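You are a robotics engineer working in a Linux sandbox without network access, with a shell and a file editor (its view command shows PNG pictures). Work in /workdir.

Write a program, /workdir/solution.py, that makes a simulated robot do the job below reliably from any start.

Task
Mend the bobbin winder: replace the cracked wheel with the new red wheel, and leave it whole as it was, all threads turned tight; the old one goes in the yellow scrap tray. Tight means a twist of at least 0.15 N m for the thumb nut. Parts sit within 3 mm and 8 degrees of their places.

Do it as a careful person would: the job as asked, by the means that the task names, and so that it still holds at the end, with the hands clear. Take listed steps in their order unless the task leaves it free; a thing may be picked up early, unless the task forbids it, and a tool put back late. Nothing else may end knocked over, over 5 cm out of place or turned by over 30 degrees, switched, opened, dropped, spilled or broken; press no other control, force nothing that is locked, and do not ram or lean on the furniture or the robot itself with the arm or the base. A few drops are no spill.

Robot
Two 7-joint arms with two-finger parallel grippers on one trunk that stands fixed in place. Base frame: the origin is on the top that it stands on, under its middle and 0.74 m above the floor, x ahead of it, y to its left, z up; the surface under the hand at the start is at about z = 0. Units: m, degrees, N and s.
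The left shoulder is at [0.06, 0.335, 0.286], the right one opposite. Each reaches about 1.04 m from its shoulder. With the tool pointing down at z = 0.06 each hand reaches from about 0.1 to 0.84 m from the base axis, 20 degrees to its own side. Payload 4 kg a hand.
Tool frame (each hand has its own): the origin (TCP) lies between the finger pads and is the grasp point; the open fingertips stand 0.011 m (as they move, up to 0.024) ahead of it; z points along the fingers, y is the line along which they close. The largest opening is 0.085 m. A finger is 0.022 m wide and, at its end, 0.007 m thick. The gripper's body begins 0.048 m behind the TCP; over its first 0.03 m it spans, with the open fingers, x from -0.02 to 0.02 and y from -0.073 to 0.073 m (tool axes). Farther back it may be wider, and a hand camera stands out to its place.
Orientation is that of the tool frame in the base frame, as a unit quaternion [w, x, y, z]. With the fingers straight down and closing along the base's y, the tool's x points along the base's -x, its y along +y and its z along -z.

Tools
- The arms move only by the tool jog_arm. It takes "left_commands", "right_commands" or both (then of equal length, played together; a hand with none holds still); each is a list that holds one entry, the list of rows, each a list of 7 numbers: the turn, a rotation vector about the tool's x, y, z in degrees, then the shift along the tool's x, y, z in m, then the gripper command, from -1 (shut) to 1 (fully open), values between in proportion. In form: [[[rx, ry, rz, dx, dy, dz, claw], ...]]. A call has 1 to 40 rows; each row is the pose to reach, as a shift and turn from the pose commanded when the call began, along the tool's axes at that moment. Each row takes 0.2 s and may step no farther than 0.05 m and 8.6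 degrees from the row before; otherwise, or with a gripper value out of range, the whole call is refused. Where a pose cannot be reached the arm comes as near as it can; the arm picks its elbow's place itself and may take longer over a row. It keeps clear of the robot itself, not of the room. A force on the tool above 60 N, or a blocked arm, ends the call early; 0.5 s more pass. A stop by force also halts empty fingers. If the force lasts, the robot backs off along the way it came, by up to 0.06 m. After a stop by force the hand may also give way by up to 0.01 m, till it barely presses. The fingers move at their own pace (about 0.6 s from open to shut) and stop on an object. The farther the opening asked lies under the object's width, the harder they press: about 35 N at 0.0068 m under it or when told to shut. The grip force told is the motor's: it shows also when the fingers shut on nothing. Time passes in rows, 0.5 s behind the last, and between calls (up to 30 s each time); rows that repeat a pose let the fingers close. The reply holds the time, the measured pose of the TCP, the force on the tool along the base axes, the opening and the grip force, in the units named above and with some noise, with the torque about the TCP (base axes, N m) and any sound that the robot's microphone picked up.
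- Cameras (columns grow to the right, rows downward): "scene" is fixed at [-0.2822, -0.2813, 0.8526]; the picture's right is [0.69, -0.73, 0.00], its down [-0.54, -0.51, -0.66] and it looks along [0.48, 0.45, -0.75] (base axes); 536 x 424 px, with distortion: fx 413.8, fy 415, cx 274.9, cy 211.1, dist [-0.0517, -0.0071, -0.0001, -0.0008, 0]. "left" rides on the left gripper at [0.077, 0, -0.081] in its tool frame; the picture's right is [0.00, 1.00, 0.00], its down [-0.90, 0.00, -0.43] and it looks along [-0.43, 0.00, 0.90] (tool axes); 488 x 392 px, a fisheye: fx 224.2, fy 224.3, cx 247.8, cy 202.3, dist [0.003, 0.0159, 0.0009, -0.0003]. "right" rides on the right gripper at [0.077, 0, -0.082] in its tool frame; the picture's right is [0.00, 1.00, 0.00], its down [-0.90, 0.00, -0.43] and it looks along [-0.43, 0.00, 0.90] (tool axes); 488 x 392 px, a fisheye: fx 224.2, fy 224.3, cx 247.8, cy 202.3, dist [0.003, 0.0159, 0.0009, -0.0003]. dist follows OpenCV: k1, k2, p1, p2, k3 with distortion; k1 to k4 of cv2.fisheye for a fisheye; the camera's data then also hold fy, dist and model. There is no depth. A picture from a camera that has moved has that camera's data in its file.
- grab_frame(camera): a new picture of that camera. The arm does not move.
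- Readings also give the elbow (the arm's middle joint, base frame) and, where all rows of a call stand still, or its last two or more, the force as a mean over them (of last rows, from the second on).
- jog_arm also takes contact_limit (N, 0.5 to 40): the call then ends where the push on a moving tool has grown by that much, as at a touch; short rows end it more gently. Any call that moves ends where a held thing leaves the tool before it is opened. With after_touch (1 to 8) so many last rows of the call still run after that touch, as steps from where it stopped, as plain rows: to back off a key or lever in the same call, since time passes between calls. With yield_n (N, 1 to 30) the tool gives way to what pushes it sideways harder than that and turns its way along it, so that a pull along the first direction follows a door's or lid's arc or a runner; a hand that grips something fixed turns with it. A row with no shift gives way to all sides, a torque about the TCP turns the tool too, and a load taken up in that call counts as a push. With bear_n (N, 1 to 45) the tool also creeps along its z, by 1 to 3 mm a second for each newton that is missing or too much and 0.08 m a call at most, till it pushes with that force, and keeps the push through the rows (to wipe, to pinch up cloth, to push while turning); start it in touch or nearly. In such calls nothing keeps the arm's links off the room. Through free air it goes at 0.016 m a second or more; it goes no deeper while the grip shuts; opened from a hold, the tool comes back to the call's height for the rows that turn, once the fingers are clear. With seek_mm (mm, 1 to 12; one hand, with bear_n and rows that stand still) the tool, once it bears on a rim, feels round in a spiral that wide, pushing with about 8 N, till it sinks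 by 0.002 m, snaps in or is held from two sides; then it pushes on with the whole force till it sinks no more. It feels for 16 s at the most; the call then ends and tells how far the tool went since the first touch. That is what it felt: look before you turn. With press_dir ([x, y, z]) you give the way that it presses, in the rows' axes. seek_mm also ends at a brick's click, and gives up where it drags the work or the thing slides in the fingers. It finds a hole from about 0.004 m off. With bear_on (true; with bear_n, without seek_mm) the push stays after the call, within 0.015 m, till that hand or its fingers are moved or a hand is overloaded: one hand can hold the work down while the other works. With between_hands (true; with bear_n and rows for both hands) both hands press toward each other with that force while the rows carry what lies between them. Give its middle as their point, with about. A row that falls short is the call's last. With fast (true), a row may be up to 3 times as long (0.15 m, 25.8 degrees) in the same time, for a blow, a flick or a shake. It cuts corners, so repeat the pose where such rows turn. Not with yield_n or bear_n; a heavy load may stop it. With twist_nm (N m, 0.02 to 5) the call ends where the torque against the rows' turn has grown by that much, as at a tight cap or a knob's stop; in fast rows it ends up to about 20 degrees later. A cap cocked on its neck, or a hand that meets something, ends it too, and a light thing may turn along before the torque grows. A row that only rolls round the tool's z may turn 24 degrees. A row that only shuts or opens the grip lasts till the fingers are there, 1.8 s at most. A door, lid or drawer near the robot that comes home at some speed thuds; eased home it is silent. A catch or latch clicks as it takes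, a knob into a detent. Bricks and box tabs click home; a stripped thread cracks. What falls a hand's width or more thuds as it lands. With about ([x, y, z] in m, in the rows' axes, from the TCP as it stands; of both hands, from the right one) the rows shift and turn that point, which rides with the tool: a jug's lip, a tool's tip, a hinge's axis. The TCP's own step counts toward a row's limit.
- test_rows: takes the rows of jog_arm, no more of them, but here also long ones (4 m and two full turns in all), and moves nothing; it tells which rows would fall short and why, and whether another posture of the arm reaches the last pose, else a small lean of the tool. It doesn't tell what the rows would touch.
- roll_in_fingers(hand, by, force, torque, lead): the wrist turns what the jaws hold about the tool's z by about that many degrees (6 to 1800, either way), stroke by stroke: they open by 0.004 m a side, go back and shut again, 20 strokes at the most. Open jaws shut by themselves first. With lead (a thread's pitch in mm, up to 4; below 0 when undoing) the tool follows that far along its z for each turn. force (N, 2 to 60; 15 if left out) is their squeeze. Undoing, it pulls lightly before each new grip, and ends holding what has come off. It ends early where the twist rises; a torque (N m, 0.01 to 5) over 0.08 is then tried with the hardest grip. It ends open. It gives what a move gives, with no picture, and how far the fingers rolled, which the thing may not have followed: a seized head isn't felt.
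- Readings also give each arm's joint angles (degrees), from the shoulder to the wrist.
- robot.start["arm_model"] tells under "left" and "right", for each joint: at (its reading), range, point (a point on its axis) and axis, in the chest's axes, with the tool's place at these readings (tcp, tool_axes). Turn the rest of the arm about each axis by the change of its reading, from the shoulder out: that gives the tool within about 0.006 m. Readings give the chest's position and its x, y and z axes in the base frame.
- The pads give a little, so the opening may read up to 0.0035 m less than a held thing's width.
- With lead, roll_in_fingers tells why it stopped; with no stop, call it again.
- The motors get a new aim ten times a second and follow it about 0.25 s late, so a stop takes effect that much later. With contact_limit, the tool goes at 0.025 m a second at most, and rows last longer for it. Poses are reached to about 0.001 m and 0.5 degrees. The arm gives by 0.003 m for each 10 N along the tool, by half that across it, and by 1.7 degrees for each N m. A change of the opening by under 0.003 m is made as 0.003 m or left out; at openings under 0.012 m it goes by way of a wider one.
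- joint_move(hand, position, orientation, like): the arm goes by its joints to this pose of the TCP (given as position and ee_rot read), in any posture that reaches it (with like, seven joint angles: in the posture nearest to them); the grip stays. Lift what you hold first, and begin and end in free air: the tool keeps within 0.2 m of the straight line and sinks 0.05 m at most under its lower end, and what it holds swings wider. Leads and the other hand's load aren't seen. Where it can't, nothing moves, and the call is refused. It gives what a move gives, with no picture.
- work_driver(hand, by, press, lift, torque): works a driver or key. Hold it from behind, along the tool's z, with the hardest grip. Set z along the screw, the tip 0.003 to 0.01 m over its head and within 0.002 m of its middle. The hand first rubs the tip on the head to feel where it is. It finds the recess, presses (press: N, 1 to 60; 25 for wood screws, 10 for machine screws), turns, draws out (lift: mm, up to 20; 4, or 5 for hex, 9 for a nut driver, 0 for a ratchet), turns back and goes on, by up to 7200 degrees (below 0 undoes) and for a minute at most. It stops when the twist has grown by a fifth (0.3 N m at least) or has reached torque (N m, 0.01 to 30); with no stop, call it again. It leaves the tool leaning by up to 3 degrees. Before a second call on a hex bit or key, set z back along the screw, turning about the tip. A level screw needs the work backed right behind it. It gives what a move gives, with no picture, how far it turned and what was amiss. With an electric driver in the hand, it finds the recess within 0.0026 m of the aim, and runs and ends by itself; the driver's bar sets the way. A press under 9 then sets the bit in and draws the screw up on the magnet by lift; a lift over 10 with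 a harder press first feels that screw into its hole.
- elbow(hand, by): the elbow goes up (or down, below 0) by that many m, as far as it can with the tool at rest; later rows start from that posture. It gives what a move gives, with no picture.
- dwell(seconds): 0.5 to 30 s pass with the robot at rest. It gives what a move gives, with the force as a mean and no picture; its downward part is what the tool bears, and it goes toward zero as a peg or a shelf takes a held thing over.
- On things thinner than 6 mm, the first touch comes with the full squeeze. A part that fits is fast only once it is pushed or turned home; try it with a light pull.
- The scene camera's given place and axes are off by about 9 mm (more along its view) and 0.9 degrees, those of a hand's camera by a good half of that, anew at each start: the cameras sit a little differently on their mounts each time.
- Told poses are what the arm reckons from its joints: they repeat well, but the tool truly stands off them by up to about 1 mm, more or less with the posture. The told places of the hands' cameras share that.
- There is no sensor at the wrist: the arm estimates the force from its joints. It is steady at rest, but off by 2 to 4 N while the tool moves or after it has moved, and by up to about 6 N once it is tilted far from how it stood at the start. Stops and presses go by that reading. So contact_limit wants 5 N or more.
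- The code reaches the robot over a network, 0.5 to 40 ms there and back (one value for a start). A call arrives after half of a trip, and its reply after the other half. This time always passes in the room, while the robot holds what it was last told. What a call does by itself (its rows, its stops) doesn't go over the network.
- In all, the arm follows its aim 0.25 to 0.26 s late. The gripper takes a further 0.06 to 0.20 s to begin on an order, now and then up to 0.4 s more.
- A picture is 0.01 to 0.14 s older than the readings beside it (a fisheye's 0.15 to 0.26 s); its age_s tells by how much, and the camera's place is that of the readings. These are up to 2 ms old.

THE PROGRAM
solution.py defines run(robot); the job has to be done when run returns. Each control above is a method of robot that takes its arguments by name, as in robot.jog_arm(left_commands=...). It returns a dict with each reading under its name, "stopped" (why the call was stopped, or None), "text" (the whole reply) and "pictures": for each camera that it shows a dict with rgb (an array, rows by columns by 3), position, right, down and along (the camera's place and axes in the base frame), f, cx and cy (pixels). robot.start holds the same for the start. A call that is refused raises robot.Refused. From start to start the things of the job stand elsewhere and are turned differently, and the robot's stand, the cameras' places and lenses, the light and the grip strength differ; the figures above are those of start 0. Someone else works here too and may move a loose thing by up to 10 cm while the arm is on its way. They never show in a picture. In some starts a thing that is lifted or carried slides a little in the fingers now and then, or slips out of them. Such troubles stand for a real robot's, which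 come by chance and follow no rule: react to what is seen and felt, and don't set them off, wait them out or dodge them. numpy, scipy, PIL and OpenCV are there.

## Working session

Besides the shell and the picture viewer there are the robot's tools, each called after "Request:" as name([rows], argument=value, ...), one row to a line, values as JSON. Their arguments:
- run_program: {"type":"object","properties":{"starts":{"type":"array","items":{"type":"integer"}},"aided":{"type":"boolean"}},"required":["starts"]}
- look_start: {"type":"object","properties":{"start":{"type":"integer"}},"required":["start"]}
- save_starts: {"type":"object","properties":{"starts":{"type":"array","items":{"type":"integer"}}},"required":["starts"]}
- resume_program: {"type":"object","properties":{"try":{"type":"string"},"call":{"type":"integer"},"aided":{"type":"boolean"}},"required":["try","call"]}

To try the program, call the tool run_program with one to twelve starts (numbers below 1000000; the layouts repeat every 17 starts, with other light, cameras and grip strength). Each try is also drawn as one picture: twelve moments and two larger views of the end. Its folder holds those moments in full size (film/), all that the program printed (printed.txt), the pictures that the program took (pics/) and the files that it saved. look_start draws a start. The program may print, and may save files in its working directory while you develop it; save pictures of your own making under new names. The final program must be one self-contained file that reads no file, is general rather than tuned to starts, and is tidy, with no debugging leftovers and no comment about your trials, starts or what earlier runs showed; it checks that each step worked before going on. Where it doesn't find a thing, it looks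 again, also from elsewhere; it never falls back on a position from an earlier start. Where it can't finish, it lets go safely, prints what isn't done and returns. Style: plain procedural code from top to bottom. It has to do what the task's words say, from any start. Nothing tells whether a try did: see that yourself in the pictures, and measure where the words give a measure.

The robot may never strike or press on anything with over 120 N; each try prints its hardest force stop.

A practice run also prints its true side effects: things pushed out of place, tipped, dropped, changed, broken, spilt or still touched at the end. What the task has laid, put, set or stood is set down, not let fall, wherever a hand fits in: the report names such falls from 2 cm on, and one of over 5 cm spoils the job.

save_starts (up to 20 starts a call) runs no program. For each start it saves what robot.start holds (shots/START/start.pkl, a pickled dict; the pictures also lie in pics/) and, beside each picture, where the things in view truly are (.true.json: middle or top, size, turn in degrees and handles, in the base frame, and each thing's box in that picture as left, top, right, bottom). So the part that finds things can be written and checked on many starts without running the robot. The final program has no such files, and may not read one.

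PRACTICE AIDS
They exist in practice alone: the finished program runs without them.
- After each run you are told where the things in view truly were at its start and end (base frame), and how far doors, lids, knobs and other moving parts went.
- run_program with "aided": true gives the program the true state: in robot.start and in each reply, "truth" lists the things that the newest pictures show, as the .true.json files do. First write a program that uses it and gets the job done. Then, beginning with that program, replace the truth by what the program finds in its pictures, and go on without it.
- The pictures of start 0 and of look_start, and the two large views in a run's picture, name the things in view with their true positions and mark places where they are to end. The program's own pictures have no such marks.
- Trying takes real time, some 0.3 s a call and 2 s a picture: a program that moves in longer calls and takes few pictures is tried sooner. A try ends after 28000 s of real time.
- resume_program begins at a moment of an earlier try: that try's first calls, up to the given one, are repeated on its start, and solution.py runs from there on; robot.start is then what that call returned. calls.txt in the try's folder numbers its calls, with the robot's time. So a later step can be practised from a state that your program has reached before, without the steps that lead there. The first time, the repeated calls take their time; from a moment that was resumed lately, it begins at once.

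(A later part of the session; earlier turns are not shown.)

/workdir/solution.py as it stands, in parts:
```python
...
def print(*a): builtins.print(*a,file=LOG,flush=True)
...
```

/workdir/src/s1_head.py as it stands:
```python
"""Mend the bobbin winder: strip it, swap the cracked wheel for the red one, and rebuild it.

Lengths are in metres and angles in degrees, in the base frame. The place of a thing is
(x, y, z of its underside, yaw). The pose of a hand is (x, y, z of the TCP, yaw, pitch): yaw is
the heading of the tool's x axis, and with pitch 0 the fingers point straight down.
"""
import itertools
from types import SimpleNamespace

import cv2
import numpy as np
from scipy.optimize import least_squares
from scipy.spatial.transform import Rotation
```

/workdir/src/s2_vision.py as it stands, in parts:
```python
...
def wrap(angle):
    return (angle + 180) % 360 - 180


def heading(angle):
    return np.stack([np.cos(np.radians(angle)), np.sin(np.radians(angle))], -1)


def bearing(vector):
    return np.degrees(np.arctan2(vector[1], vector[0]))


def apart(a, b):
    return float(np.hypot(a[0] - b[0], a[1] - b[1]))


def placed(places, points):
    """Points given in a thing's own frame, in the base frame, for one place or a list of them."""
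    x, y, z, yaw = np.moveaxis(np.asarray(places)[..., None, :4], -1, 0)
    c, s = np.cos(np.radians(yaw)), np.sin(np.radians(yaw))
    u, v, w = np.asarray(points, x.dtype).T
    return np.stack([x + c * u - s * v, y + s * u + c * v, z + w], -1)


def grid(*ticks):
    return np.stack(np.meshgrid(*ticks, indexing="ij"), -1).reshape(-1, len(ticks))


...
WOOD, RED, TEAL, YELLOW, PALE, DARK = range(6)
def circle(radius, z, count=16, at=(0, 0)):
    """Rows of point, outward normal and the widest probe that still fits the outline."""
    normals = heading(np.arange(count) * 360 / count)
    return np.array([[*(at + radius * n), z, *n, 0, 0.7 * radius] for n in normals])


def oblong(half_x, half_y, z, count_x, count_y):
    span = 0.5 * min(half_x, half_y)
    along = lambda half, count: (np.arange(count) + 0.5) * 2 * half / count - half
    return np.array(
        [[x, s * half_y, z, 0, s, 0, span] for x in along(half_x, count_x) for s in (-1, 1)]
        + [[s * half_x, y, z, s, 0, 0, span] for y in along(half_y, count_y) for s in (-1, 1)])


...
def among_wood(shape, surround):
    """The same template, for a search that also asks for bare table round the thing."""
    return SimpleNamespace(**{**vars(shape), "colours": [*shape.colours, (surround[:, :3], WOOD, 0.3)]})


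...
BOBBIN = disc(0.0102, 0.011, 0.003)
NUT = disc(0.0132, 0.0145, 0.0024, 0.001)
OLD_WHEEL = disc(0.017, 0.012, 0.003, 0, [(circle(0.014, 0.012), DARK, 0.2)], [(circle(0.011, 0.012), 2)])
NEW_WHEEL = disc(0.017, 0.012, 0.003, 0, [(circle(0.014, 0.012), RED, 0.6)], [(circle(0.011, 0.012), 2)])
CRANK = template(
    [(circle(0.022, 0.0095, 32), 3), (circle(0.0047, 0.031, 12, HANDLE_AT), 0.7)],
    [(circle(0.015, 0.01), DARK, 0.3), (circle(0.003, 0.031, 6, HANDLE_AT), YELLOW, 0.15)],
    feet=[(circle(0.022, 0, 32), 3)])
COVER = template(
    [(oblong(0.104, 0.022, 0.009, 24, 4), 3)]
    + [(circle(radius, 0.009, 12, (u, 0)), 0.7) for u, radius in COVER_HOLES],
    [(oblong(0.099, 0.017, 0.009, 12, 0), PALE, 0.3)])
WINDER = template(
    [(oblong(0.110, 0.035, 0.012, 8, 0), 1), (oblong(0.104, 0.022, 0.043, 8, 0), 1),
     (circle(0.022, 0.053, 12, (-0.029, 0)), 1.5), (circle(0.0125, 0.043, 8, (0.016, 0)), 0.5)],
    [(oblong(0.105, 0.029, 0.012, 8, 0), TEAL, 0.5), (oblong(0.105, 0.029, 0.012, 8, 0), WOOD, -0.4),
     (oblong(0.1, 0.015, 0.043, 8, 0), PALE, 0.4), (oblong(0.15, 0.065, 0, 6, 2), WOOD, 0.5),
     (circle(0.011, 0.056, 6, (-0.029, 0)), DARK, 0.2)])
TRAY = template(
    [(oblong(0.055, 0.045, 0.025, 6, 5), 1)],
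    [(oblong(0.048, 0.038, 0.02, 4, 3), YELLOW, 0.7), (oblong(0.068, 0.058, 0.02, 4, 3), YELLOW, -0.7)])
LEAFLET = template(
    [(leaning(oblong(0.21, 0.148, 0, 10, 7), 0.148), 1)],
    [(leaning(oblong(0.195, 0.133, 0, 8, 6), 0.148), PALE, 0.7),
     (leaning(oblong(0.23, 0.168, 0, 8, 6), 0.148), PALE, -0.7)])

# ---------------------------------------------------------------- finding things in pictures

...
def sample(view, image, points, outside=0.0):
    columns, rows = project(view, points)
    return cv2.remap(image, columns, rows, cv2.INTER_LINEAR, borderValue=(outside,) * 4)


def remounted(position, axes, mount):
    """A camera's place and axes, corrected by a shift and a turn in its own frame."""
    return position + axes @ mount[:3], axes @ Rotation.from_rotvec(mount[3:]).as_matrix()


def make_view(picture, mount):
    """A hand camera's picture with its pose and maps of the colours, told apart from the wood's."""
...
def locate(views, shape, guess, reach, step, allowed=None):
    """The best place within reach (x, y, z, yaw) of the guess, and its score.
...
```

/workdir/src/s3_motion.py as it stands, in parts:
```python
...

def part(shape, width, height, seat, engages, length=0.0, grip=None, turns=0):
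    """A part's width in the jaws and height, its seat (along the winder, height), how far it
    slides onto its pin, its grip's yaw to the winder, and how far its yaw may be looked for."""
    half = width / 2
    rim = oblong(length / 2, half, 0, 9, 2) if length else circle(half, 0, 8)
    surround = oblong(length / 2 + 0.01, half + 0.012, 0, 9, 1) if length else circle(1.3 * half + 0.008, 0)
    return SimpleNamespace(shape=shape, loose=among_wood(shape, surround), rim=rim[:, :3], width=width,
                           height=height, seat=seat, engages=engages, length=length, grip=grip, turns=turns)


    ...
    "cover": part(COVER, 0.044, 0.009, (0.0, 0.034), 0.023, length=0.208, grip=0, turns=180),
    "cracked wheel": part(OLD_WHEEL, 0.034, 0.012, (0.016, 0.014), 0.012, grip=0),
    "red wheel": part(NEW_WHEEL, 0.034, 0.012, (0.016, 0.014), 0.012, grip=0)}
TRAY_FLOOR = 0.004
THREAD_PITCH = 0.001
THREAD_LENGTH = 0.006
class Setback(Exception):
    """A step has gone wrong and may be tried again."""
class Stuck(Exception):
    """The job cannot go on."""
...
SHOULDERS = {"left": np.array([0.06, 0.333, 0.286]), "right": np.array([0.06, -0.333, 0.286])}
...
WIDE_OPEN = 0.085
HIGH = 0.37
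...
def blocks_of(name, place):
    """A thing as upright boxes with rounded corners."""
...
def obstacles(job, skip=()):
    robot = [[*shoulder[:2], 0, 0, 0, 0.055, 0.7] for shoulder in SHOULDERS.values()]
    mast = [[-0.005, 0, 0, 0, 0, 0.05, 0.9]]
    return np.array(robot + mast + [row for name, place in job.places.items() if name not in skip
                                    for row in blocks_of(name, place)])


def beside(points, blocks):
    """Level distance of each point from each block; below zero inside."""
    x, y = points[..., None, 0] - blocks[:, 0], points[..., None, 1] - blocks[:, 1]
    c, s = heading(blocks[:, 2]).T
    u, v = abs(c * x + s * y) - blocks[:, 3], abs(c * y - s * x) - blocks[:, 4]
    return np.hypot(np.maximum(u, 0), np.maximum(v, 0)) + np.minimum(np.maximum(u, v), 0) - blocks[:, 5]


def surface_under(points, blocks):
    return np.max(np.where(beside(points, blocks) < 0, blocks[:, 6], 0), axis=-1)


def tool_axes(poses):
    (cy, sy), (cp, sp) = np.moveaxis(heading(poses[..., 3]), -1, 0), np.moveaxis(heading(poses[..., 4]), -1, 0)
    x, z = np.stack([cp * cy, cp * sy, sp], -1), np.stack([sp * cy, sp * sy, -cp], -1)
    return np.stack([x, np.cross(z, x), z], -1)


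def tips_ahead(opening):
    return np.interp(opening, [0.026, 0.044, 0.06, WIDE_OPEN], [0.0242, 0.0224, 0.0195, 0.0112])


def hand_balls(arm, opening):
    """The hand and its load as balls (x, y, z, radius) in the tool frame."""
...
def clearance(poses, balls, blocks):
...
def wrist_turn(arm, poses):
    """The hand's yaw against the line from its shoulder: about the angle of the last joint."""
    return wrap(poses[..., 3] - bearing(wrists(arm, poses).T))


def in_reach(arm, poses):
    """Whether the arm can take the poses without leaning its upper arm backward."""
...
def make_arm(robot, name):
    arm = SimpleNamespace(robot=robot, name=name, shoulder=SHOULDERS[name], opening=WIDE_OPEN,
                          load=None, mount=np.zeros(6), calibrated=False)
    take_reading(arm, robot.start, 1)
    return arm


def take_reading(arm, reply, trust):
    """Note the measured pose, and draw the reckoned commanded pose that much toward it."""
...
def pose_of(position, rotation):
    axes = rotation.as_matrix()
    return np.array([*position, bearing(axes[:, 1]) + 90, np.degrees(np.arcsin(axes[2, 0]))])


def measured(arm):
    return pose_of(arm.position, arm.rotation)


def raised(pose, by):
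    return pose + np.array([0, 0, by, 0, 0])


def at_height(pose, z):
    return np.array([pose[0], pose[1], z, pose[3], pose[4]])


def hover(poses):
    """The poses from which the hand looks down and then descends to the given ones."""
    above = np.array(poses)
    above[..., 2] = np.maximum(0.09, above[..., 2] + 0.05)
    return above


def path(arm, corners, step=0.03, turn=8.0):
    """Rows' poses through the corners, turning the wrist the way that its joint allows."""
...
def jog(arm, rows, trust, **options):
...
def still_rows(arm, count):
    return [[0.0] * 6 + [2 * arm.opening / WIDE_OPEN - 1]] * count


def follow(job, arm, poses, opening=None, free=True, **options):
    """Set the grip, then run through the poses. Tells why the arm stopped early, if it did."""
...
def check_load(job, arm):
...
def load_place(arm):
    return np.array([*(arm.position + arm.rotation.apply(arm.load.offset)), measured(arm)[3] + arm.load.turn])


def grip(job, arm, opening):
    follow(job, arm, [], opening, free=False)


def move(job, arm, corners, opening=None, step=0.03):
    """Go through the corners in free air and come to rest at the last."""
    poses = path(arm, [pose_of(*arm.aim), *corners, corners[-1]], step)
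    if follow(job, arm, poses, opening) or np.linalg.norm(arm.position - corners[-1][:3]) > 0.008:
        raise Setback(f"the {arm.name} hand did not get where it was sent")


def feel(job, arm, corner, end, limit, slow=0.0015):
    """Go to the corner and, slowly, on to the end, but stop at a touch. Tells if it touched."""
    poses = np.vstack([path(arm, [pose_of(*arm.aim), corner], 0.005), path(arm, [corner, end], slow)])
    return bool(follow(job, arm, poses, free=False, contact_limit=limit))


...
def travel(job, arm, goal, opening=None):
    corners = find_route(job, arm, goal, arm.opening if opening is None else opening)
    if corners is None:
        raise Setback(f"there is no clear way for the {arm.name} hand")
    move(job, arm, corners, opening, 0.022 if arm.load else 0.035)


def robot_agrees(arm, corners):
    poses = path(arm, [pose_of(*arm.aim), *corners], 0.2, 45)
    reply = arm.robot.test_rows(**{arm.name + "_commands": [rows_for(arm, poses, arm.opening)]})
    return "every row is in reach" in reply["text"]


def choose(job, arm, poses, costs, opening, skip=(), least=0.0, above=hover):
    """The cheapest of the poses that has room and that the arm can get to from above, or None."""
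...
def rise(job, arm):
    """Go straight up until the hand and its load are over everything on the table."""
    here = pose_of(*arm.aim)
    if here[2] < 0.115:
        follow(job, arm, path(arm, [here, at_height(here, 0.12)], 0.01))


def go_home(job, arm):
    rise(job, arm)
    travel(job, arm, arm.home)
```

```bash
cd /workdir/src; python3 - <<'E'
s=open('s3_motion.py').read()
a=s.index('def part('); b=s.index('TRAY_FLOOR =')
s=s[:a]+'''def part(shape, seen, width, height, seat, engages, length=0.0, grip=0, turns=0):
    """A part's template and the score at which it counts as seen; its width in the jaws and its
    height; its seat (along the winder, height) and how far it slides onto its pin there; the yaw
    of its grip against the winder's; and how far round its yaw has to be looked for."""
    half = width / 2
    rim = oblong(length / 2, half, 0, 9, 2) if length else circle(half, 0, 8)
    around = oblong(length / 2 + 0.01, half + 0.012, 0, 9, 1) if length else circle(1.3 * half + 0.008, 0)
    return SimpleNamespace(
        shape=shape, loose=among_wood(shape, around), seen=seen, rim=rim[:, :3], width=width,
        height=height, seat=seat, engages=engages, length=length, grip=grip, turns=turns)


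PARTS = {
    "bobbin": part(BOBBIN, 0.3, 0.020, 0.012, (0.043, 0.044), 0.013),
    "crank": part(CRANK, 0.6, 0.040, 0.032, (-0.029, 0.044), 0.010, grip=90, turns=180),
    "first nut": part(NUT, 0.3, 0.026, 0.015, (-0.090, 0.043), 0.009),
    "second nut": part(NUT, 0.3, 0.026, 0.015, (0.090, 0.043), 0.009),
    "cover": part(COVER, 0.45, 0.044, 0.009, (0.0, 0.034), 0.023, length=0.208, turns=180),
    "cracked wheel": part(OLD_WHEEL, 0.45, 0.034, 0.012, (0.016, 0.014), 0.012),
    "red wheel": part(NEW_WHEEL, 0.7, 0.034, 0.012, (0.016, 0.014), 0.012)}
NUTS = ("first nut", "second nut")
'''+s[b:]
open('s3_motion.py','w').write(s)
E
cat > s4_job.py <<'E'
# ---------------------------------------------------------------- getting to know the table

OUTLOOKS = [(0.27, 0.15), (0.38, 0.03), (0.2, 0.08)]
MAP_CORNER, MAP_CELL, MAP_SIZE = np.array([-0.2, -0.7]), 0.004, (225, 350)


def look(arm):
    return make_view(arm.robot.grab_frame(camera=arm.name)["pictures"][arm.name], arm.mount)


def look_round(job, arm, outlook):
    """Three pictures from high over the table, across from the arm's shoulder."""
    side = -np.sign(arm.shoulder[1])
    spot = np.array([outlook[0], side * outlook[1]])
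    views = []
    for turn in (80, 0, -80):
        travel(job, arm, np.array([*spot, HIGH, bearing(spot - arm.shoulder[:2]) + side * turn, 0]))
        views.append(look(arm))
    return views


def survey(job):
    """Find the winder and the leaflet that stands near it."""
    for outlook in OUTLOOKS:
        views = look_round(job, job.worker, outlook)
        winder, score = locate(views, WINDER, (0.3, 0, 0, 0), (0.3, 0.6, 0, 180), 0.018)
        if score > 1.25:
            leaflet, score = locate(views, LEAFLET, winder, (0.4, 0.4, 0, 90), 0.03)
            job.places["winder"] = winder
            if score > 0.6:
                job.places["leaflet"] = leaflet
            return views
    raise Stuck("the winder was not found")


def seat_of(winder, name):
    along, z = PARTS[name].seat
    return np.array([*placed(winder, [[along, 0, z]])[0], winder[3]])


def fit_mount(views, winder):
    """The hand camera's error and the winder's place that best explain where its parts show."""
    fit = np.array([0, 0, 0, 0, 0, 0, winder[0], winder[1], np.radians(winder[3])])
    winder_of = lambda fit: np.array([fit[6], fit[7], 0, np.degrees(fit[8])])

    def misfit(fit):
        misses = []
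        for view, name, ray in sightings:
            position, axes = remounted(*view.told, fit[:6])
            seat, ray = seat_of(winder_of(fit), name), axes @ ray
            drop = seat[2] + 0.012 - position[2]
            misses.append((position + ray * drop / ray[2] - seat)[:2] if False else
                          (position + ray * drop / ray[2])[:2] - seat[:2])
        return np.concatenate([*misses, 0.02 * fit[:3], 0.01 * fit[3:6]])

    for reach in (0.004, 0.002):
        sightings = []
        for view in views:
            view.position, view.axes = remounted(*view.told, fit[:6])
            seen = winder_of(fit)
            if not fit[:6].any():
                seen = locate([view], WINDER, seen, (0.018, 0.018, 0, 4), 0.004)[0]
            for name in ("bobbin", "crank", *NUTS):
                place, score = locate([view], PARTS[name].shape, seat_of(seen, name), (reach, reach, 0, 0), 0.002)
                if score > PARTS[name].seen:
                    sightings.append((view, name, (place[:3] + [0, 0, 0.012] - view.position) @ view.axes))
        result = least_squares(misfit, fit, loss="cauchy", f_scale=0.0005)
        fit = result.x
    if np.sum(np.hypot(*result.fun[:-6].reshape(-1, 2).T) < 0.0008) < 8:
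        raise Setback("the winder's parts were not seen well enough")
    return fit[:6], winder_of(fit)


def calibrate(job):
    """Look at the winder from close by, with the wrist turned every way."""
    arm, winder = job.worker, job.places["winder"]
    lengthwise = winder[3] + 180 * (abs(wrist_turn(arm, np.array([*winder, 0]))) > 90)
    side = np.sign(wrist_turn(arm, measured(arm))) or 1
    views = []
    for along, turn in ((-0.05, 90 * side), (0.05, 90 * side), (0, 0), (0.02, -90 * side)):
        changes = np.arange(-60, 61, 15)
        poses = np.array([[*placed(winder, [[along, 0, 0.125]])[0], lengthwise + turn + change, 0]
                          for change in changes])
        pose = choose(job, arm, poses, abs(changes) / 15, WIDE_OPEN, least=0.005, above=np.array)
        if pose is not None:
            travel(job, arm, pose, WIDE_OPEN)
            views.append(look(arm))
    arm.mount, job.places["winder"] = fit_mount(views, winder)
    arm.calibrated = True


def map_bare_table(views):
    """For each cell of the table's plane, how far it is to the nearest that is not bare wood."""
    cells = grid(range(MAP_SIZE[0]), range(MAP_SIZE[1])) * MAP_CELL + MAP_CORNER
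    cells = np.pad(cells, ((0, 0), (0, 1))).reshape(*MAP_SIZE, 3)
    wood = [cv2.medianBlur(sample(view, view.colours[WOOD], cells), 3) > 0.5 for view in views]
    return MAP_CELL * cv2.distanceTransform(np.uint8(np.any(wood, axis=0)), cv2.DIST_L2, 5)


def bare_room(job, points):
    cells = np.clip(np.round((points[..., :2] - MAP_CORNER) / MAP_CELL).astype(int), 0, np.array(MAP_SIZE) - 1)
    return job.bare[cells[..., 0], cells[..., 1]]


def search(job, view, name, around, reach):
    """The best sighting of a thing within reach of a place, and by how much it counts as seen."""
    blocks = obstacles(job, [name])
    if name == "tray":
        place, score = locate([view], TRAY, (*around[:2], 0, 0), (reach, reach, 0, 90), 0.014)
        return place, score - 0.9
    thing, best = PARTS[name], (around, -1.0)
    levels = {0.0, TRAY_FLOOR} if name == "cracked wheel" else {0.0}
    if name in job.fallen:
        levels |= {TRAY_FLOOR, 0.012, 0.026, 0.043}
    step = thing.width / 6 if reach < 0.2 else thing.width / 5
    for level in levels:
        place, score = locate(
            [view], thing.shape if level else thing.loose, (*around[:2], level, 0), (reach, reach, 0, thing.turns),
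            step, lambda places: abs(surface_under(places[:, :2], blocks) - level) < 0.002)
        best = max(best, (place, score - thing.seen - (0 if level else 0.3)), key=lambda found: found[1])
    return best


def sight(view, name, place, reach):
    """Like search, for a part that should be very near the place and at its height."""
    thing = PARTS[name]
    turn = thing.turns and np.degrees(reach / thing.shape.radius)
    place, score = locate([view], thing.shape, place, (reach, reach, 0, turn), 0.002)
    return place, score - thing.seen


def look_elsewhere(job, arm, name):
    """Look for a thing from all round where it was last, then from high over the whole table."""
    last = job.places.get(name, job.places["winder"])
    for way in (0, 120, 240):
        poses = grid([0], [0], [0.14, 0.18, 0.22], np.arange(0, 360, 15), [-25, 0, 25])
        poses[:, :2] = last[:2] + 0.06 * heading(way) - 0.04 * heading(poses[:, 3])
        pose = choose(job, arm, poses, abs(wrap(poses[:, 3] - way)) / 60 + 10 * poses[:, 2], arm.opening,
                      least=0.015, above=np.array)
        if pose is not None:
            travel(job, arm, pose)
            place, margin = search(job, look(arm), name, last, 0.19)
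            if margin > 0:
                return place
    for outlook in OUTLOOKS:
        sightings = [search(job, view, name, last, 0.45) for view in look_round(job, arm, outlook)]
        place, margin = max(sightings, key=lambda found: found[1])
        if margin > 0:
            return place
    raise Stuck(f"the {name} was not found")


def find(job, arm, name):
    """Look for a thing from over its last place. Tells whether it is still there, or nearly."""
    last, view = job.places[name], look(arm)
    place, margin = search(job, view, name, last, 0.14)
    if name in PARTS:
        guesses = [last, job.seats[name]] if name in job.fallen else [last]
        for guess in guesses:
            near, near_margin = sight(view, name, guess, 0.008)
            if near_margin > max(0, margin - 0.05):
                place, margin = near, near_margin + 0.05
    if margin <= 0:
        job.places[name] = look_elsewhere(job, arm, name)
        return False
    turned = name in ("cover", "tray") and abs(wrap(2 * (place[3] - last[3]))) > 12
    stayed = np.linalg.norm(place[:3] - last[:3]) < 0.012 and not turned
    if arm.calibrated or not stayed:
        job.places[name] = place
    return stayed


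def check_hold(arm):
    """Measure in a picture where the load sits between the fingers."""
    view, load, thing = look(arm), arm.load, PARTS[arm.load.name]
    upright = arm.rotation.as_matrix() * [1, -1, -1]
    view.position, view.axes = (view.position - arm.position) @ upright, upright.T @ view.axes
    guess = np.array([*(load.offset * [1, -1, -1]), load.turn])
    turn = 2 if thing.length else thing.turns and 15
    place, score = locate([view], thing.shape, guess, (0.009, 0.0005, 0, turn), 0.001)
    lower, lower_score = locate([view], thing.shape, guess - [0, 0, 0.003, 0], (0.009, 0.0005, 0.003, turn), 0.0015)
    if lower_score > score + 0.06:
        place, score = lower, lower_score
    if score > 0.6 * thing.seen:
        load.offset, load.turn = place[:3] * [1, -1, -1], place[3]


# ---------------------------------------------------------------- picking up and setting down

ALL_YAWS = np.arange(0, 360, 15)
ALL_PITCHES = (0, -8, 8, -16, 16, -24, 24, -32, 32)
TIP_GAP = 0.0025


def use(job, arm):
    """Only one hand at a time is over the table."""
    if job.active is not arm:
        go_home(job, job.active)
        job.active = arm


def grip_poses(place, width, yaws, pitches):
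    """Poses with the fingertips just over the underside of a part."""
    poses = grid([place[0]], [place[1]], [place[2] + TIP_GAP], yaws, pitches)
    lean = np.sin(np.radians(poses[:, 4]))
    poses[:, :2] += 0.008 * lean[:, None] * heading(poses[:, 3])
    poses[:, 2] += 0.009 * abs(lean)
    poses[:, :3] -= tips_ahead(width) * tool_axes(poses)[..., 2]
    return poses


def carrying(load, places, yaws, pitches):
    """Poses that bring a load to each of the places."""
    poses = np.array([[*place[:3], yaw, pitch] for place in places for yaw in yaws for pitch in pitches])
    poses[:, :3] -= tool_axes(poses) @ load.offset
    return poses


def plan_grip(job, arm, name, pitches, opening):
    thing, place, costs = PARTS[name], job.places[name], 0
    if name in job.seated:
        yaws, pitches = ALL_YAWS if name in NUTS else place[3] + thing.grip + np.array([0, 180]), [0]
    elif thing.turns:
        yaws = place[3] - job.turns[name] + (np.array([0, 180]) if thing.length else ALL_YAWS)
    else:
        yaws = ALL_YAWS
    poses = grip_poses(place, thing.width, yaws, pitches)
    if thing.turns and name not in job.seated:
        costs = abs(wrap(poses[:, 3] - yaws[0])) / 15
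    return choose(job, arm, poses, costs, opening, [name], least=-0.002)


def pick(job, arm, name, pitches):
    """Take a part up, unscrewing it if need be. Tells False if this hand cannot get at it."""
    use(job, arm)
    thing = PARTS[name]
    opening = thing.width + (0.012 if name in NUTS else 0.016 if arm.calibrated else 0.024)
    for _ in range(5):
        pose, planned = plan_grip(job, arm, name, pitches, opening), job.places[name]
        if pose is None:
            return False
        travel(job, arm, hover(pose), opening)
        if name in job.seated or find(job, arm, name):
            break
    else:
        raise Setback(f"the {name} did not show twice in the same place")
    place = job.places[name]
    yaw = pose[3] + (wrap(2 * (place[3] - planned[3])) / 2 if thing.length else 0)
    pose = grip_poses(place, thing.width, [yaw], [pose[4]])[0]
    move(job, arm, [raised(pose, 0.025)])
    for _ in range(2):
        if arm.position[2] > pose[2] + 0.003:
            feel(job, arm, at_height(pose, min(arm.position[2], pose[2] + 0.003)), pose, 8)
    if arm.position[2] < pose[2] + 0.003:
        grip(job, arm, 0)
    if arm.opening or abs(arm.width - thing.width) > 0.004:
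        grip(job, arm, opening)
        if name not in job.threaded:
            job.seated.discard(name)
            job.fallen.add(name)
        raise Setback(f"the fingers did not close on the {name}")
    if name in job.threaded:
        unscrew(job, arm, name, pose)
        return True
    hold(job, arm, name, place, pose[4])
    if name in job.seated:
        job.turns[name] = arm.load.turn
        if feel(job, arm, pose, raised(pose, thing.engages + 0.003), 16, 0.003):
            feel(job, arm, pose, pose, 8)
            let_go(job, arm, opening, place)
            raise Setback(f"the {name} did not come off")
        job.seated.discard(name)
    move(job, arm, [hover(pose)], step=0.012)
    return True


def hold(job, arm, name, place, pitch):
    """Note that the hand now has the part that was at the place, centred by the jaws."""
    offset = arm.rotation.inv().apply(place[:3] - arm.position) * [1, 0, 1]
    turn = wrap(place[3] - measured(arm)[3])
    turn = 180 * round(turn / 180) if PARTS[name].length else turn
    arm.load = SimpleNamespace(name=name, offset=offset, turn=turn, pitch=pitch)
    job.fallen.discard(name)
    del job.places[name]


def let_go(job, arm, opening, place):
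    job.places[arm.load.name], arm.load = place, None
    grip(job, arm, opening)


def take(job, name, arms):
    for arm in arms:
        if pick(job, arm, name, ALL_PITCHES):
            return
    raise Stuck(f"neither hand can reach the {name}")


def set_down(job, arm, pose, floor, play):
    """Lower the load at the pose until it rests on something, and let go of it."""
    name = arm.load.name
    move(job, arm, [raised(pose, 0.035)])
    for _ in range(3):
        touched = feel(job, arm, at_height(pose, min(arm.position[2], pose[2] + 0.008)), raised(pose, -0.008), 6)
        if arm.position[2] < pose[2] + 0.009:
            break
    place = load_place(arm)
    if not touched or arm.position[2] > pose[2] + 0.009:
        job.taken += blocks_of(name, place)
        raise Setback(f"there was no footing for the {name}")
    place[2] = floor
    let_go(job, arm, PARTS[name].width + play, place)
    move(job, arm, [hover(pose)], step=0.015)


def parking_pose(job, arm, load, near, taker):
    """A pose for setting a load down on bare table, near a place and in the taker's reach."""
    thing, winder = PARTS[load.name], job.places["winder"]
    ticks = np.arange(-0.36, 0.361, 0.015)
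    places = grid(winder[0] + ticks, winder[1] + ticks, [0], winder[3] + (ALL_YAWS if thing.length else [0]))
    places = places[bare_room(job, places) > thing.width / 2 + 0.015]
    rims = placed(places, thing.rim)
    blocks = np.vstack([obstacles(job), *job.taken, *job.reserved])
    room = np.minimum(bare_room(job, rims), beside(rims, blocks).min(axis=-1)).min(axis=-1)
    from_taker = np.hypot(*(places[:, :2] - taker.shoulder[:2]).T)
    usable = (room > 0.015) & (from_taker > (0.26 if taker is job.worker else 0.17)) & (from_taker < 0.7)
    costs = 8 * np.hypot(*(places[:, :2] - near[:2]).T) - 80 * np.minimum(room, 0.04)
    if taker is not arm:
        costs += 30 * np.maximum(0, 0.2 - np.hypot(*(places[:, :2] - job.helper.shoulder[:2]).T))
    best = np.flatnonzero(usable)[np.argsort(costs[usable])][:4000 if thing.length else 250]
    if not len(best):
        return None
    if thing.length:
        poses = np.vstack([carrying(load, [place], [place[3] - load.turn], [load.pitch]) for place in places[best]])
    else:
        poses = carrying(load, places[best], ALL_YAWS, [load.pitch])
    costs = np.repeat(costs[best], len(poses) // len(best)) + abs(wrap(poses[:, 3] - measured(arm)[3])) / 200
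    return choose(job, arm, poses, costs, thing.width + 0.016, least=0.008)


def park(job, arm, near, taker):
    pose = parking_pose(job, arm, arm.load, near, taker)
    if pose is None:
        raise Stuck(f"there is no room to set the {arm.load.name} down")
    travel(job, arm, hover(pose))
    set_down(job, arm, pose, 0, 0.014)


def fetch(job, name):
    """Get a part level into the working hand, by way of a handier spot if it lies awkwardly."""
    for _ in range(7):
        arm = job.active
        if arm.load and arm is job.worker and not arm.load.pitch:
            return
        if arm.load:
            park(job, arm, job.places["winder"], job.worker)
        elif not pick(job, job.worker, name, [0]):
            take(job, name, [job.worker, job.helper])
    raise Stuck(f"the {name} could not be brought within reach")


# ---------------------------------------------------------------- the thumb nuts

STROKE = 150
THREAD_TURN = 360 * THREAD_LENGTH / THREAD_PITCH


def stroke_middle(job, arm, pose):
    """The yaw about which the hand can swing a whole stroke at a nut."""
    balls, blocks = hand_balls(arm, 0.038), obstacles(job)
    outward = pose[3] - wrist_turn(arm, pose)
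    sweeps = [grid(*pose[:3, None], outward + offset + np.linspace(-0.5, 0.5, 11) * (STROKE + 10), [0])
              for offset in (0, -20, 20, -40, 40, -60, 60)]
    sweeps.sort(key=lambda sweep: -min(0.025, clearance(sweep, balls[balls[:, 3] > 0.02], blocks).min()))
    for sweep in sweeps:
        if robot_agrees(arm, [sweep[0], sweep[-1]]):
            return sweep[5, 3]
    raise Stuck("there is no room to turn a thumb nut")


def nut_pose(job, name, yaw, unscrewed):
    """The grip on a nut that is so many degrees up its thread."""
    lift = THREAD_PITCH * np.clip(unscrewed, 0, THREAD_TURN) / 360
    return raised(grip_poses(job.seats[name], PARTS[name].width, [yaw], [0])[0], lift)


def regrip(job, arm, pose):
    """Open round a nut and swing to the pose."""
    here = pose_of(*arm.aim)
    centred = np.array([*pose[:3], here[3], 0])
    poses = np.vstack([path(arm, [here, centred], 0.003), path(arm, [centred, pose], turn=16)])
    if follow(job, arm, poses, 0.036):
        raise Setback("the hand was blocked at a thumb nut")


def stroke(job, arm, name, middle, way, unscrewed, **options):
    """Turn a nut by one stroke, up (way 1) or down (-1). Tells how far, and if it was stopped."""
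    start = nut_pose(job, name, middle - way * STROKE / 2, unscrewed)
    end = nut_pose(job, name, middle + way * STROKE / 2, unscrewed + way * STROKE)
    regrip(job, arm, start)
    stopped = follow(job, arm, path(arm, [start, end], turn=16), 0, free=False, **options)
    if abs(arm.width - PARTS[name].width) > 0.004:
        job.threaded.discard(name)
        job.seated.discard(name)
        job.fallen.add(name)
        raise Setback(f"the {name} is not on its stud")
    return abs(wrap(measured(arm)[3] - start[3])), stopped


def lifts_off(job, arm):
    """Pull lightly at the nut in the fingers."""
    here = measured(arm)
    feel(job, arm, here, raised(here, 0.011), 7)
    return arm.position[2] > here[2] + 0.005


def unscrew(job, arm, name, pose):
    middle = stroke_middle(job, arm, pose)
    limit = job.threaded[name] + 2 * THREAD_TURN
    while job.threaded[name] < limit:
        job.threaded[name] += stroke(job, arm, name, middle, 1, job.threaded[name])[0]
        if job.threaded[name] > THREAD_TURN + STROKE / 2:
            resting = arm.position[2]
            if lifts_off(job, arm):
                lift = THREAD_LENGTH + arm.position[2] - resting
                hold(job, arm, name, job.seats[name] + [0, 0, lift, 0], 0)
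                del job.threaded[name]
                job.seated.discard(name)
                move(job, arm, [hover(at_height(measured(arm), pose[2]))], step=0.012)
                return
    raise Stuck(f"the {name} does not come off")


def start_thread(job, arm, name):
    """Stand the nut in the hand on its stud and turn it until the thread holds it."""
    on_tip = job.seats[name] + [0, 0, THREAD_LENGTH, 0]
    pose = choose(job, arm, carrying(arm.load, [on_tip], ALL_YAWS, [0]), 0, PARTS[name].width)
    if pose is None:
        raise Stuck(f"the {name}'s stud is out of reach")
    travel(job, arm, hover(pose))
    middle = stroke_middle(job, arm, pose)
    yaws = middle + np.linspace(0.5, -0.5, 20) * STROKE
    for attempt in range(3):
        move(job, arm, [hover(carrying(arm.load, [on_tip], yaws[:1], [0])[0])])
        check_hold(arm)
        pose = carrying(arm.load, [on_tip], yaws[:1], [0])[0]
        move(job, arm, [raised(pose, 0.012)], step=0.015)
        feel(job, arm, raised(pose, 0.006), raised(pose, -0.005), 5, 0.001)
        if attempt or arm.position[2] > pose[2] + 0.0012:
            seek(job, arm, 5)
        follow(job, arm, carrying(arm.load, [load_place(arm)], yaws[1:], [0]), free=False, bear_n=4)
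        if not lifts_off(job, arm):
            let_go(job, arm, 0.036, job.seats[name])
            job.threaded[name] = THREAD_TURN - STROKE
            job.seated.add(name)
            return
        rise(job, arm)
    raise Setback(f"the {name} did not take the thread")


def twist_reaches(job, arm, name, middle, torque):
    regrip(job, arm, nut_pose(job, name, middle + STROKE / 4, 0))
    reply = arm.robot.roll_in_fingers(hand=arm.name, by=60, force=25, torque=torque, lead=1000 * THREAD_PITCH)
    take_reading(arm, reply, 1)
    arm.opening = arm.width
    return "torque asked" in (reply["stopped"] or "")


def screw_down(job, arm, name):
    """Run a nut down its thread and tighten it."""
    pose = nut_pose(job, name, 0, job.threaded[name])
    if np.linalg.norm(arm.position - pose[:3]) > 0.012:
        pose = plan_grip(job, arm, name, [0], 0.038)
        if pose is None:
            raise Stuck(f"the {name} is out of reach")
        travel(job, arm, hover(pose), 0.038)
        feel(job, arm, raised(pose, 0.008), raised(pose, 0.006), 8)
    middle = stroke_middle(job, arm, measured(arm))
    while job.threaded[name] > -THREAD_TURN / 2:
        turned, stopped = stroke(job, arm, name, middle, -1, job.threaded[name], twist_nm=0.2)
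        job.threaded[name] -= turned
        if job.threaded[name] < -2 * STROKE or (stopped and job.threaded[name] < 2 * STROKE):
            twist_reaches(job, arm, name, middle, 0.32)
            if twist_reaches(job, arm, name, middle, 0.32) or twist_reaches(job, arm, name, middle, 0.2):
                job.threaded[name] = 0
                move(job, arm, [hover(measured(arm))], step=0.015)
                return
    raise Stuck(f"the {name} does not get tight")


# ---------------------------------------------------------------- the steps of the job

def seek(job, arm, force):
    """Let the part in the hand feel round for its pin."""
    jog(arm, still_rows(arm, 2), 1, bear_n=force, seek_mm=3)
    check_load(job, arm)


def push_home(job, arm, pose, engages):
    """Lower a part onto its pin. Tells how far it stays over its seat."""
    move(job, arm, [raised(pose, engages + 0.006)], step=0.015)
    here = pose
    for attempt in range(3):
        start = at_height(here, min(arm.position[2], pose[2] + engages + 0.003))
        feel(job, arm, start, at_height(here, pose[2] - 0.004), 6, 0.002)
        if arm.position[2] > pose[2] + 0.002 and attempt < 2:
            before = arm.position[2]
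            seek(job, arm, 7)
            if attempt and arm.position[2] > before - 0.001:
                break
        if arm.position[2] < pose[2] + 0.002:
            break
        here = measured(arm)
    return arm.position[2] - pose[2]


def put_on(job, arm, name):
    """Slide the part in the hand onto its pin and make sure that it sits."""
    thing, seat = PARTS[name], job.seats[name]
    if thing.turns:
        changes = np.array([0] if thing.length else [0, -60, 60, -120, 120, 180])
        yaws, costs = seat[3] - arm.load.turn + changes, abs(changes) / 10
    else:
        yaws, costs = seat[3] + np.array([0, 180]), 0
    pose = choose(job, arm, carrying(arm.load, [seat], yaws, [0]), costs, thing.width, least=-0.004)
    if pose is None:
        raise Stuck(f"the seat of the {name} is out of reach")
    travel(job, arm, hover(pose))
    facing = pose[3] + arm.load.turn
    for twist in (0, 20, -20) if name == "crank" else (0, 0, 0):
        check_hold(arm)
        yaw = facing - arm.load.turn if thing.turns else pose[3]
        pose = carrying(arm.load, [seat], [yaw + twist], [0])[0]
        short = push_home(job, arm, pose, thing.engages)
        if short < min(0.006, thing.engages - 0.005):
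            break
        feel(job, arm, measured(arm), at_height(measured(arm), pose[2] + thing.engages + 0.004), 16, 0.003)
        move(job, arm, [hover(pose)], step=0.015)
    else:
        raise Setback(f"the {name} did not go onto its pin")
    if twist:
        follow(job, arm, carrying(arm.load, [load_place(arm)], yaw + twist * np.linspace(0.8, 0, 5), [0]), free=False)
    let_go(job, arm, thing.width + 0.014, np.array([*seat[:3], facing]))
    move(job, arm, [hover(pose)], step=0.015)
    place, margin = sight(look(arm), name, job.places[name], 0.006)
    off = apart(place, seat)
    if (margin > 0.1 and off > 0.0035) if short < 0.002 else (margin < 0 or off > 0.0015):
        job.fallen.add(name)
        raise Setback(f"the {name} does not sit right")
    job.seated.add(name)


def put_in_tray(job, arm):
    """Set the wheel in the hand down in the tray. Tells False if this hand cannot reach it."""
    name, load = arm.load.name, arm.load
    for _ in range(4):
        places = placed(job.places["tray"], grid([0, -0.012, 0.012, -0.022, 0.022], [0, -0.012, 0.012], [TRAY_FLOOR]))
        poses = carrying(load, places, ALL_YAWS, load.pitch + np.array([0, -7, 7, -14, 14, -21, 21]))
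        poses[:, 2] += 0.017 * abs(np.sin(np.radians(poses[:, 4] - load.pitch)))
        walls = np.array(blocks_of("tray", job.places["tray"])[1:])
        room = clearance(poses, hand_balls(arm, 0.044), walls)
        poses, room = poses[room > 0.004], room[room > 0.004]
        costs = abs(poses[:, 4] - load.pitch) / 10 - 200 * np.minimum(room, 0.012)
        pose = choose(job, arm, poses, costs, 0.044, ["tray"], least=0.008)
        if pose is None:
            return False
        planned = job.places["tray"]
        travel(job, arm, raised(hover(pose), 0.02))
        if find(job, arm, "tray"):
            break
    else:
        raise Setback("the tray did not show twice in the same place")
    pose[:2] += job.places["tray"][:2] - planned[:2]
    set_down(job, arm, pose, TRAY_FLOOR, 0.009)
    find(job, arm, "tray")
    find(job, arm, name)
    if beside(job.places[name], np.array(blocks_of("tray", job.places["tray"])[:1]))[0] > -0.005:
        job.fallen.add(name)
        raise Setback(f"the {name} is not in the tray")
    return True


def take_off(job, name):
    fetch(job, name)
    if name == "cover":
        job.reserved = []
    park(job, job.worker, job.places["winder"], job.worker)


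def scrap(job, name):
    """Bring a part to the tray; where one hand cannot, it sets the part down for the other."""
    for _ in range(3):
        arms = [job.worker, job.helper] if job.active is job.worker else [job.helper, job.worker]
        if not job.active.load:
            take(job, name, arms)
        if put_in_tray(job, job.active):
            return
        other = job.helper if job.active is job.worker else job.worker
        park(job, job.active, job.places["tray"], other)
        use(job, other)
    raise Stuck("neither hand can reach the tray")


def put_back(job, name):
    if name not in job.threaded:
        fetch(job, name)
        (start_thread if name in NUTS else put_on)(job, job.worker, name)
    if name in NUTS:
        screw_down(job, job.worker, name)


def get_ready(job):
    """Clear the idle hand away, learn where everything is, and keep room for the cover."""
    move(job, job.helper, [at_height(measured(job.helper), job.helper.home[2]), job.helper.home])
    move(job, job.worker, [at_height(measured(job.worker), HIGH)])
    surveyor, views = job.worker, survey(job)
    over_nuts = lambda arm: np.array([[*seat_of(job.places["winder"], name)[:2], 0.12, 0, 0] for name in NUTS])
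    if not in_reach(job.worker, over_nuts(job.worker)).all():
        job.worker, job.helper = job.helper, job.worker
        use(job, job.worker)
    calibrate(job)
    job.seats = {name: seat_of(job.places["winder"], name) for name in PARTS}
    job.seated = set(PARTS) - {"red wheel"}
    job.places.update({name: job.seats[name] for name in job.seated})
    for view in views:
        view.position, view.axes = remounted(*view.told, surveyor.mount)
    if "leaflet" in job.places:
        job.places["leaflet"] = locate(views, LEAFLET, job.places["leaflet"], (0.03, 0.03, 0, 4), 0.008)[0]
    job.bare = map_bare_table(views)
    for name in ("tray", "red wheel"):
        sightings = [search(job, view, name, job.places["winder"], 0.45) for view in views]
        place, margin = max(sightings, key=lambda found: found[1])
        job.places[name] = place if margin > 0 else look_elsewhere(job, job.worker, name)
    cover = SimpleNamespace(name="cover", offset=np.array([0, 0, 0.025]), turn=0, pitch=0)
    pose = parking_pose(job, job.worker, cover, job.places["winder"], job.worker)
    if pose is None:
        raise Stuck("there is no room to set the cover down")
    job.reserved = blocks_of("cover", np.array([*pose[:2], 0, pose[3]]))


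STEPS = [
    ("find the winder, the red wheel and the tray", get_ready, ()),
    *[(f"take off the {name}", take_off, (name,)) for name in ("bobbin", "crank", *NUTS, "cover")],
    ("put the cracked wheel in the tray", scrap, ("cracked wheel",)),
    *[(f"fit the {name}", put_back, (name,)) for name in ("red wheel", "cover", *NUTS, "crank", "bobbin")]]


def persist(job, step, arguments):
    for _ in range(6):
        try:
            rise(job, job.active)
            return step(job, *arguments)
        except Setback as setback:
            trouble = setback
            if not job.active.load:
                grip(job, job.active, max(job.active.opening, job.active.width + 0.008))
    raise Stuck(str(trouble))


def clear_hands(job):
    """Set down whatever is still held and take the hand away from the work."""
    arm = job.active
    for action in (lambda: rise(job, arm),
                   lambda: arm.load and park(job, arm, job.places["winder"], arm),
                   lambda: go_home(job, arm)):
        try:
            action()
        except (Setback, Stuck, arm.robot.Refused) as trouble:
            print(f"While clearing the hands: {trouble}")


def run(robot):
    worker, helper = sorted((make_arm(robot, name) for name in SHOULDERS), key=lambda arm: abs(arm.position[1]))
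    outward = np.sign(helper.shoulder[1])
    helper.home = np.array([0.315, 0.585 * outward, 0.4, 45 * outward, 0])
    worker.home = np.array([*worker.position[:2], HIGH, bearing(worker.position - worker.shoulder), 0])
    job = SimpleNamespace(worker=worker, helper=helper, active=worker, places={}, seats={}, turns={}, seated=set(),
                          threaded={name: 0 for name in NUTS}, fallen=set(), taken=[], reserved=[], bare=None)
    for index, (_, step, arguments) in enumerate(STEPS):
        try:
            persist(job, step, arguments)
        except (Stuck, robot.Refused) as trouble:
            clear_hands(job)
            print(f"Stopped because {trouble}. Not done: " + "; ".join(what for what, _, _ in STEPS[index:]) + ".")
            return
    clear_hands(job)
    print("The winder is mended and the cracked wheel is in the tray.")
E
python3 - <<'E'
s=open('/workdir/src/s4_job.py').read()
s=s.replace('''            misses.append((position + ray * drop / ray[2] - seat)[:2] if False else
                          (position + ray * drop / ray[2])[:2] - seat[:2])
''','''            misses.append((position + ray * drop / ray[2])[:2] - seat[:2])
''')
s=s.replace("        job.threaded.discard(name)\n","        del job.threaded[name]\n")
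s=s.replace('''    over_nuts = lambda arm: np.array([[*seat_of(job.places["winder"], name)[:2], 0.12, 0, 0] for name in NUTS])
    if not in_reach(job.worker, over_nuts(job.worker)).all():
''','''    spans = [apart(seat_of(job.places["winder"], name), surveyor.shoulder) for name in NUTS]
    if min(spans) < 0.25 or max(spans) > 0.71:
''')
s=s.replace('winder[3] + (ALL_YAWS if thing.length else [0])','winder[3] + (ALL_YAWS if thing.length else np.zeros(1))')
open('/workdir/src/s4_job.py','w').write(s)
E
cat > dbg.py <<'E'


# ================= development logging (not part of the final program)
import time as _time, pickle as _pickle, traceback as _tb
_LOG = open('log.txt', 'w'); _T = SimpleNamespace(t=0.0, t0=_time.time(), truth=[], calls=0, job=None, pic=0, recs=[])
def _log(*a): print('%6.1f' % _T.t, *a, file=_LOG, flush=True)
def _f(p, k=4): return None if p is None else [round(float(x), k if i < 3 else 1) for i, x in enumerate(p)]
_NAMES = {'bobbin': 'orange bobbin', 'crank': 'crank wheel', 'first nut': 'thumb nut', 'second nut': 'thumb nut', 'cover': 'winder cover', 'tray': 'yellow scrap tray'}
def _true(name, near):
    c = [t for t in _T.truth if t['name'] == _NAMES.get(name, name)]
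    if not c: return ''
    t = min(c, key=lambda t: apart(t['centre'], near))
    return 'TRUE %s z%s yaw %s tilt %s d=%s' % (t['centre'][:2], t['foot_top_z'], t['yaw'], t['tilt'], [round(1000 * (near[i] - t['centre'][i]), 1) for i in (0, 1)])
class _Spy:
    def __init__(s, r): s.r = r; s.start = r.start; s.Refused = r.Refused
    def __getattr__(s, n):
        def call(**k):
            t0 = _time.time()
            try: r = getattr(s.r, n)(**k)
            except s.Refused as e:
                _log('REFUSED', n, e, {a: b for a, b in k.items()}); raise
            _T.calls += 1; _T.t = r.get('time_s', _T.t)
            if n == 'grab_frame':
                _T.truth = r.get('truth', []); _T.pic = _T.calls; _log('  pic', _T.calls, k['camera'])
                _T.recs.append(dict(call=_T.calls, camera=k['camera'], truth=_T.truth, pic={a: b for a, b in r['pictures'][k['camera']].items() if a != 'rgb'}))
            elif n == 'test_rows':
                if 'every row' not in r['text']: _log('  test:', r['text'].replace('\n', ' ')[:170])
            else:
                h = k.get('hand') or ('left' if 'left_commands' in k else 'right')
                w, x, y, z = r[h + '_ee_rot']; rows = k.get(h + '_commands', [[]])[0]
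                extra = [l for l in r['text'].split('\n') if not l.startswith(('left_', 'right_', 'chest', 'time_s', 'stopped', 'mean force')) and 'elbow' not in l]
                _log('  #%d' % _T.calls, h[0], n[:3], len(rows), {a: b for a, b in k.items() if 'commands' not in a and a != 'hand'} or '', _f(pose_of(r[h + '_position'], Rotation.from_quat([x, y, z, w]))), 'w', r[h + '_gripper_width'], r[h + '_finger_force'], 'F', r[h + '_wrist_force'], 'el', _f(r[h + '_elbow'], 2), ('STOP ' + r['stopped'][:130]) if r['stopped'] else '', ' | '.join(extra)[:260])
            return r
        return call
def _wrap(name, say):
    f = globals()[name]
    def g(*a, **k):
        t0 = _time.process_time()
        try: r = f(*a, **k)
        except (Setback, Stuck) as e:
            if not getattr(e, 'said', 0): _log('!!', type(e).__name__, e, 'in', name); e.said = 1
            raise
        m = say(r, *a, **k)
        if m: _log(name, m, 'cpu %.1f' % (_time.process_time() - t0) if _time.process_time() - t0 > 1 else '')
        return r
    globals()[name] = g
def _note(kind, name, **k):
    if _T.recs:
        arms = [a for a in (_T.job.worker, _T.job.helper) if a.name == _T.recs[-1]['camera']]
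        _T.recs[-1].setdefault('uses', []).append(dict(kind=kind, name=name, mount=arms[0].mount, position=arms[0].position, quat=arms[0].rotation.as_quat(), places=dict(_T.job.places), **k))
_wrap('survey', lambda r, job: {n: _f(p) for n, p in job.places.items()})
_wrap('fit_mount', lambda r, *a: (np.round(r[0][:3] * 1000, 1), np.round(np.degrees(r[0][3:]), 2), _f(r[1]), round(r[1][3], 2)))
_wrap('search', lambda r, job, view, name, around, reach: _note('search', name, around=around, result=r) or (name, _f(r[0]), round(r[1], 2), _true(name, r[0])))
_wrap('sight', lambda r, view, name, place, reach: _note('sight', name, around=place, result=r) or (name, _f(r[0]), round(r[1], 2), 'moved', np.round((r[0][:2] - place[:2]) * 1000, 1), _true(name, r[0])))
_wrap('choose', lambda r, job, arm, *a, **k: arm.name + ' ' + str(_f(r)))
_wrap('find_route', lambda r, *a: (r is None or len(r) > 1) and str(r and [_f(c, 3) for c in r]))
_wrap('push_home', lambda r, job, arm, pose, e: 'short %.1f side %s' % (r * 1000, np.round((arm.position - pose[:3])[:2] * 1000, 1)))
_wrap('stroke_middle', lambda r, job, arm, pose: 'rel %.0f' % wrap(r - pose[3] + wrist_turn(arm, pose)))
_wrap('lifts_off', lambda r, job, arm: '%s %s' % (r, job.threaded))
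_wrap('twist_reaches', lambda r, job, arm, name, *a: (arm.robot.grab_frame(camera=arm.name) if _AIDED else 0, '%s %s %s' % (r, job.threaded, _true(name, job.seats[name])))[1])
for _n in ('pick', 'put_on', 'park', 'set_down', 'put_in_tray', 'start_thread', 'screw_down', 'unscrew', 'travel', 'move', 'follow', 'look_elsewhere', 'calibrate'): _wrap(_n, lambda *a, **k: None)
_check_hold = check_hold
def check_hold(arm):
    b, t = arm.load.offset.copy(), arm.load.turn
    _check_hold(arm); _note('hold', arm.load.name, before=b, turn=t, after=arm.load.offset)
    _log('check_hold', arm.load.name, np.round(b * 1000, 1), round(t, 1), '->', np.round(arm.load.offset * 1000, 1), round(arm.load.turn, 1), _true(arm.load.name, load_place(arm)))
_hold = hold
def hold(job, arm, name, place, pitch):
    _hold(job, arm, name, place, pitch)
    if _AIDED and name in job.seated and name not in NUTS:
        keep = arm.load.offset, arm.load.turn
        check_hold(arm); _log('   seat by grip minus seat', np.round((load_place(arm) - place) * [1000, 1000, 1000, 1], 1))
        arm.load.offset, arm.load.turn = keep
_persist = persist
def persist(job, step, arguments):
    _T.job = job
    _log('=====', step.__name__, arguments, 'real %.0f' % (_time.time() - _T.t0))
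    try: _persist(job, step, arguments)
    finally:
        _pickle.dump(_T.recs, open('recs.pkl', 'wb'))
    if step is get_ready:
        _log({n: _f(p) for n, p in job.places.items() if n not in job.seated}, 'reserved', _f(job.reserved[0][:3]))
        np.save('bare.npy', job.bare.astype(np.float16))
_run = run
def run(robot):
    global _AIDED
    _AIDED = 'truth' in robot.start
    try: _run(_Spy(robot))
    except Exception:
        _log(_tb.format_exc()); print(_tb.format_exc()[-600:])
    _log('end real %.0f' % (_time.time() - _T.t0))
E
cat > ../build.sh <<'E'
#!/bin/bash
cd /workdir/src; cat s1_head.py s2_vision.py s3_motion.py s4_job.py > ../solution.py
[ "$1" = final ] || cat dbg.py >> ../solution.py
cd ..; python3 -c "compile(open('solution.py').read(),'s','exec')" && wc -l solution.py
E
chmod +x ../build.sh; ../build.sh; python3 -m pyflakes ../solution.py 2>&1 | head
```

```text
1338 solution.py
python3.13: No module named pyflakes
```

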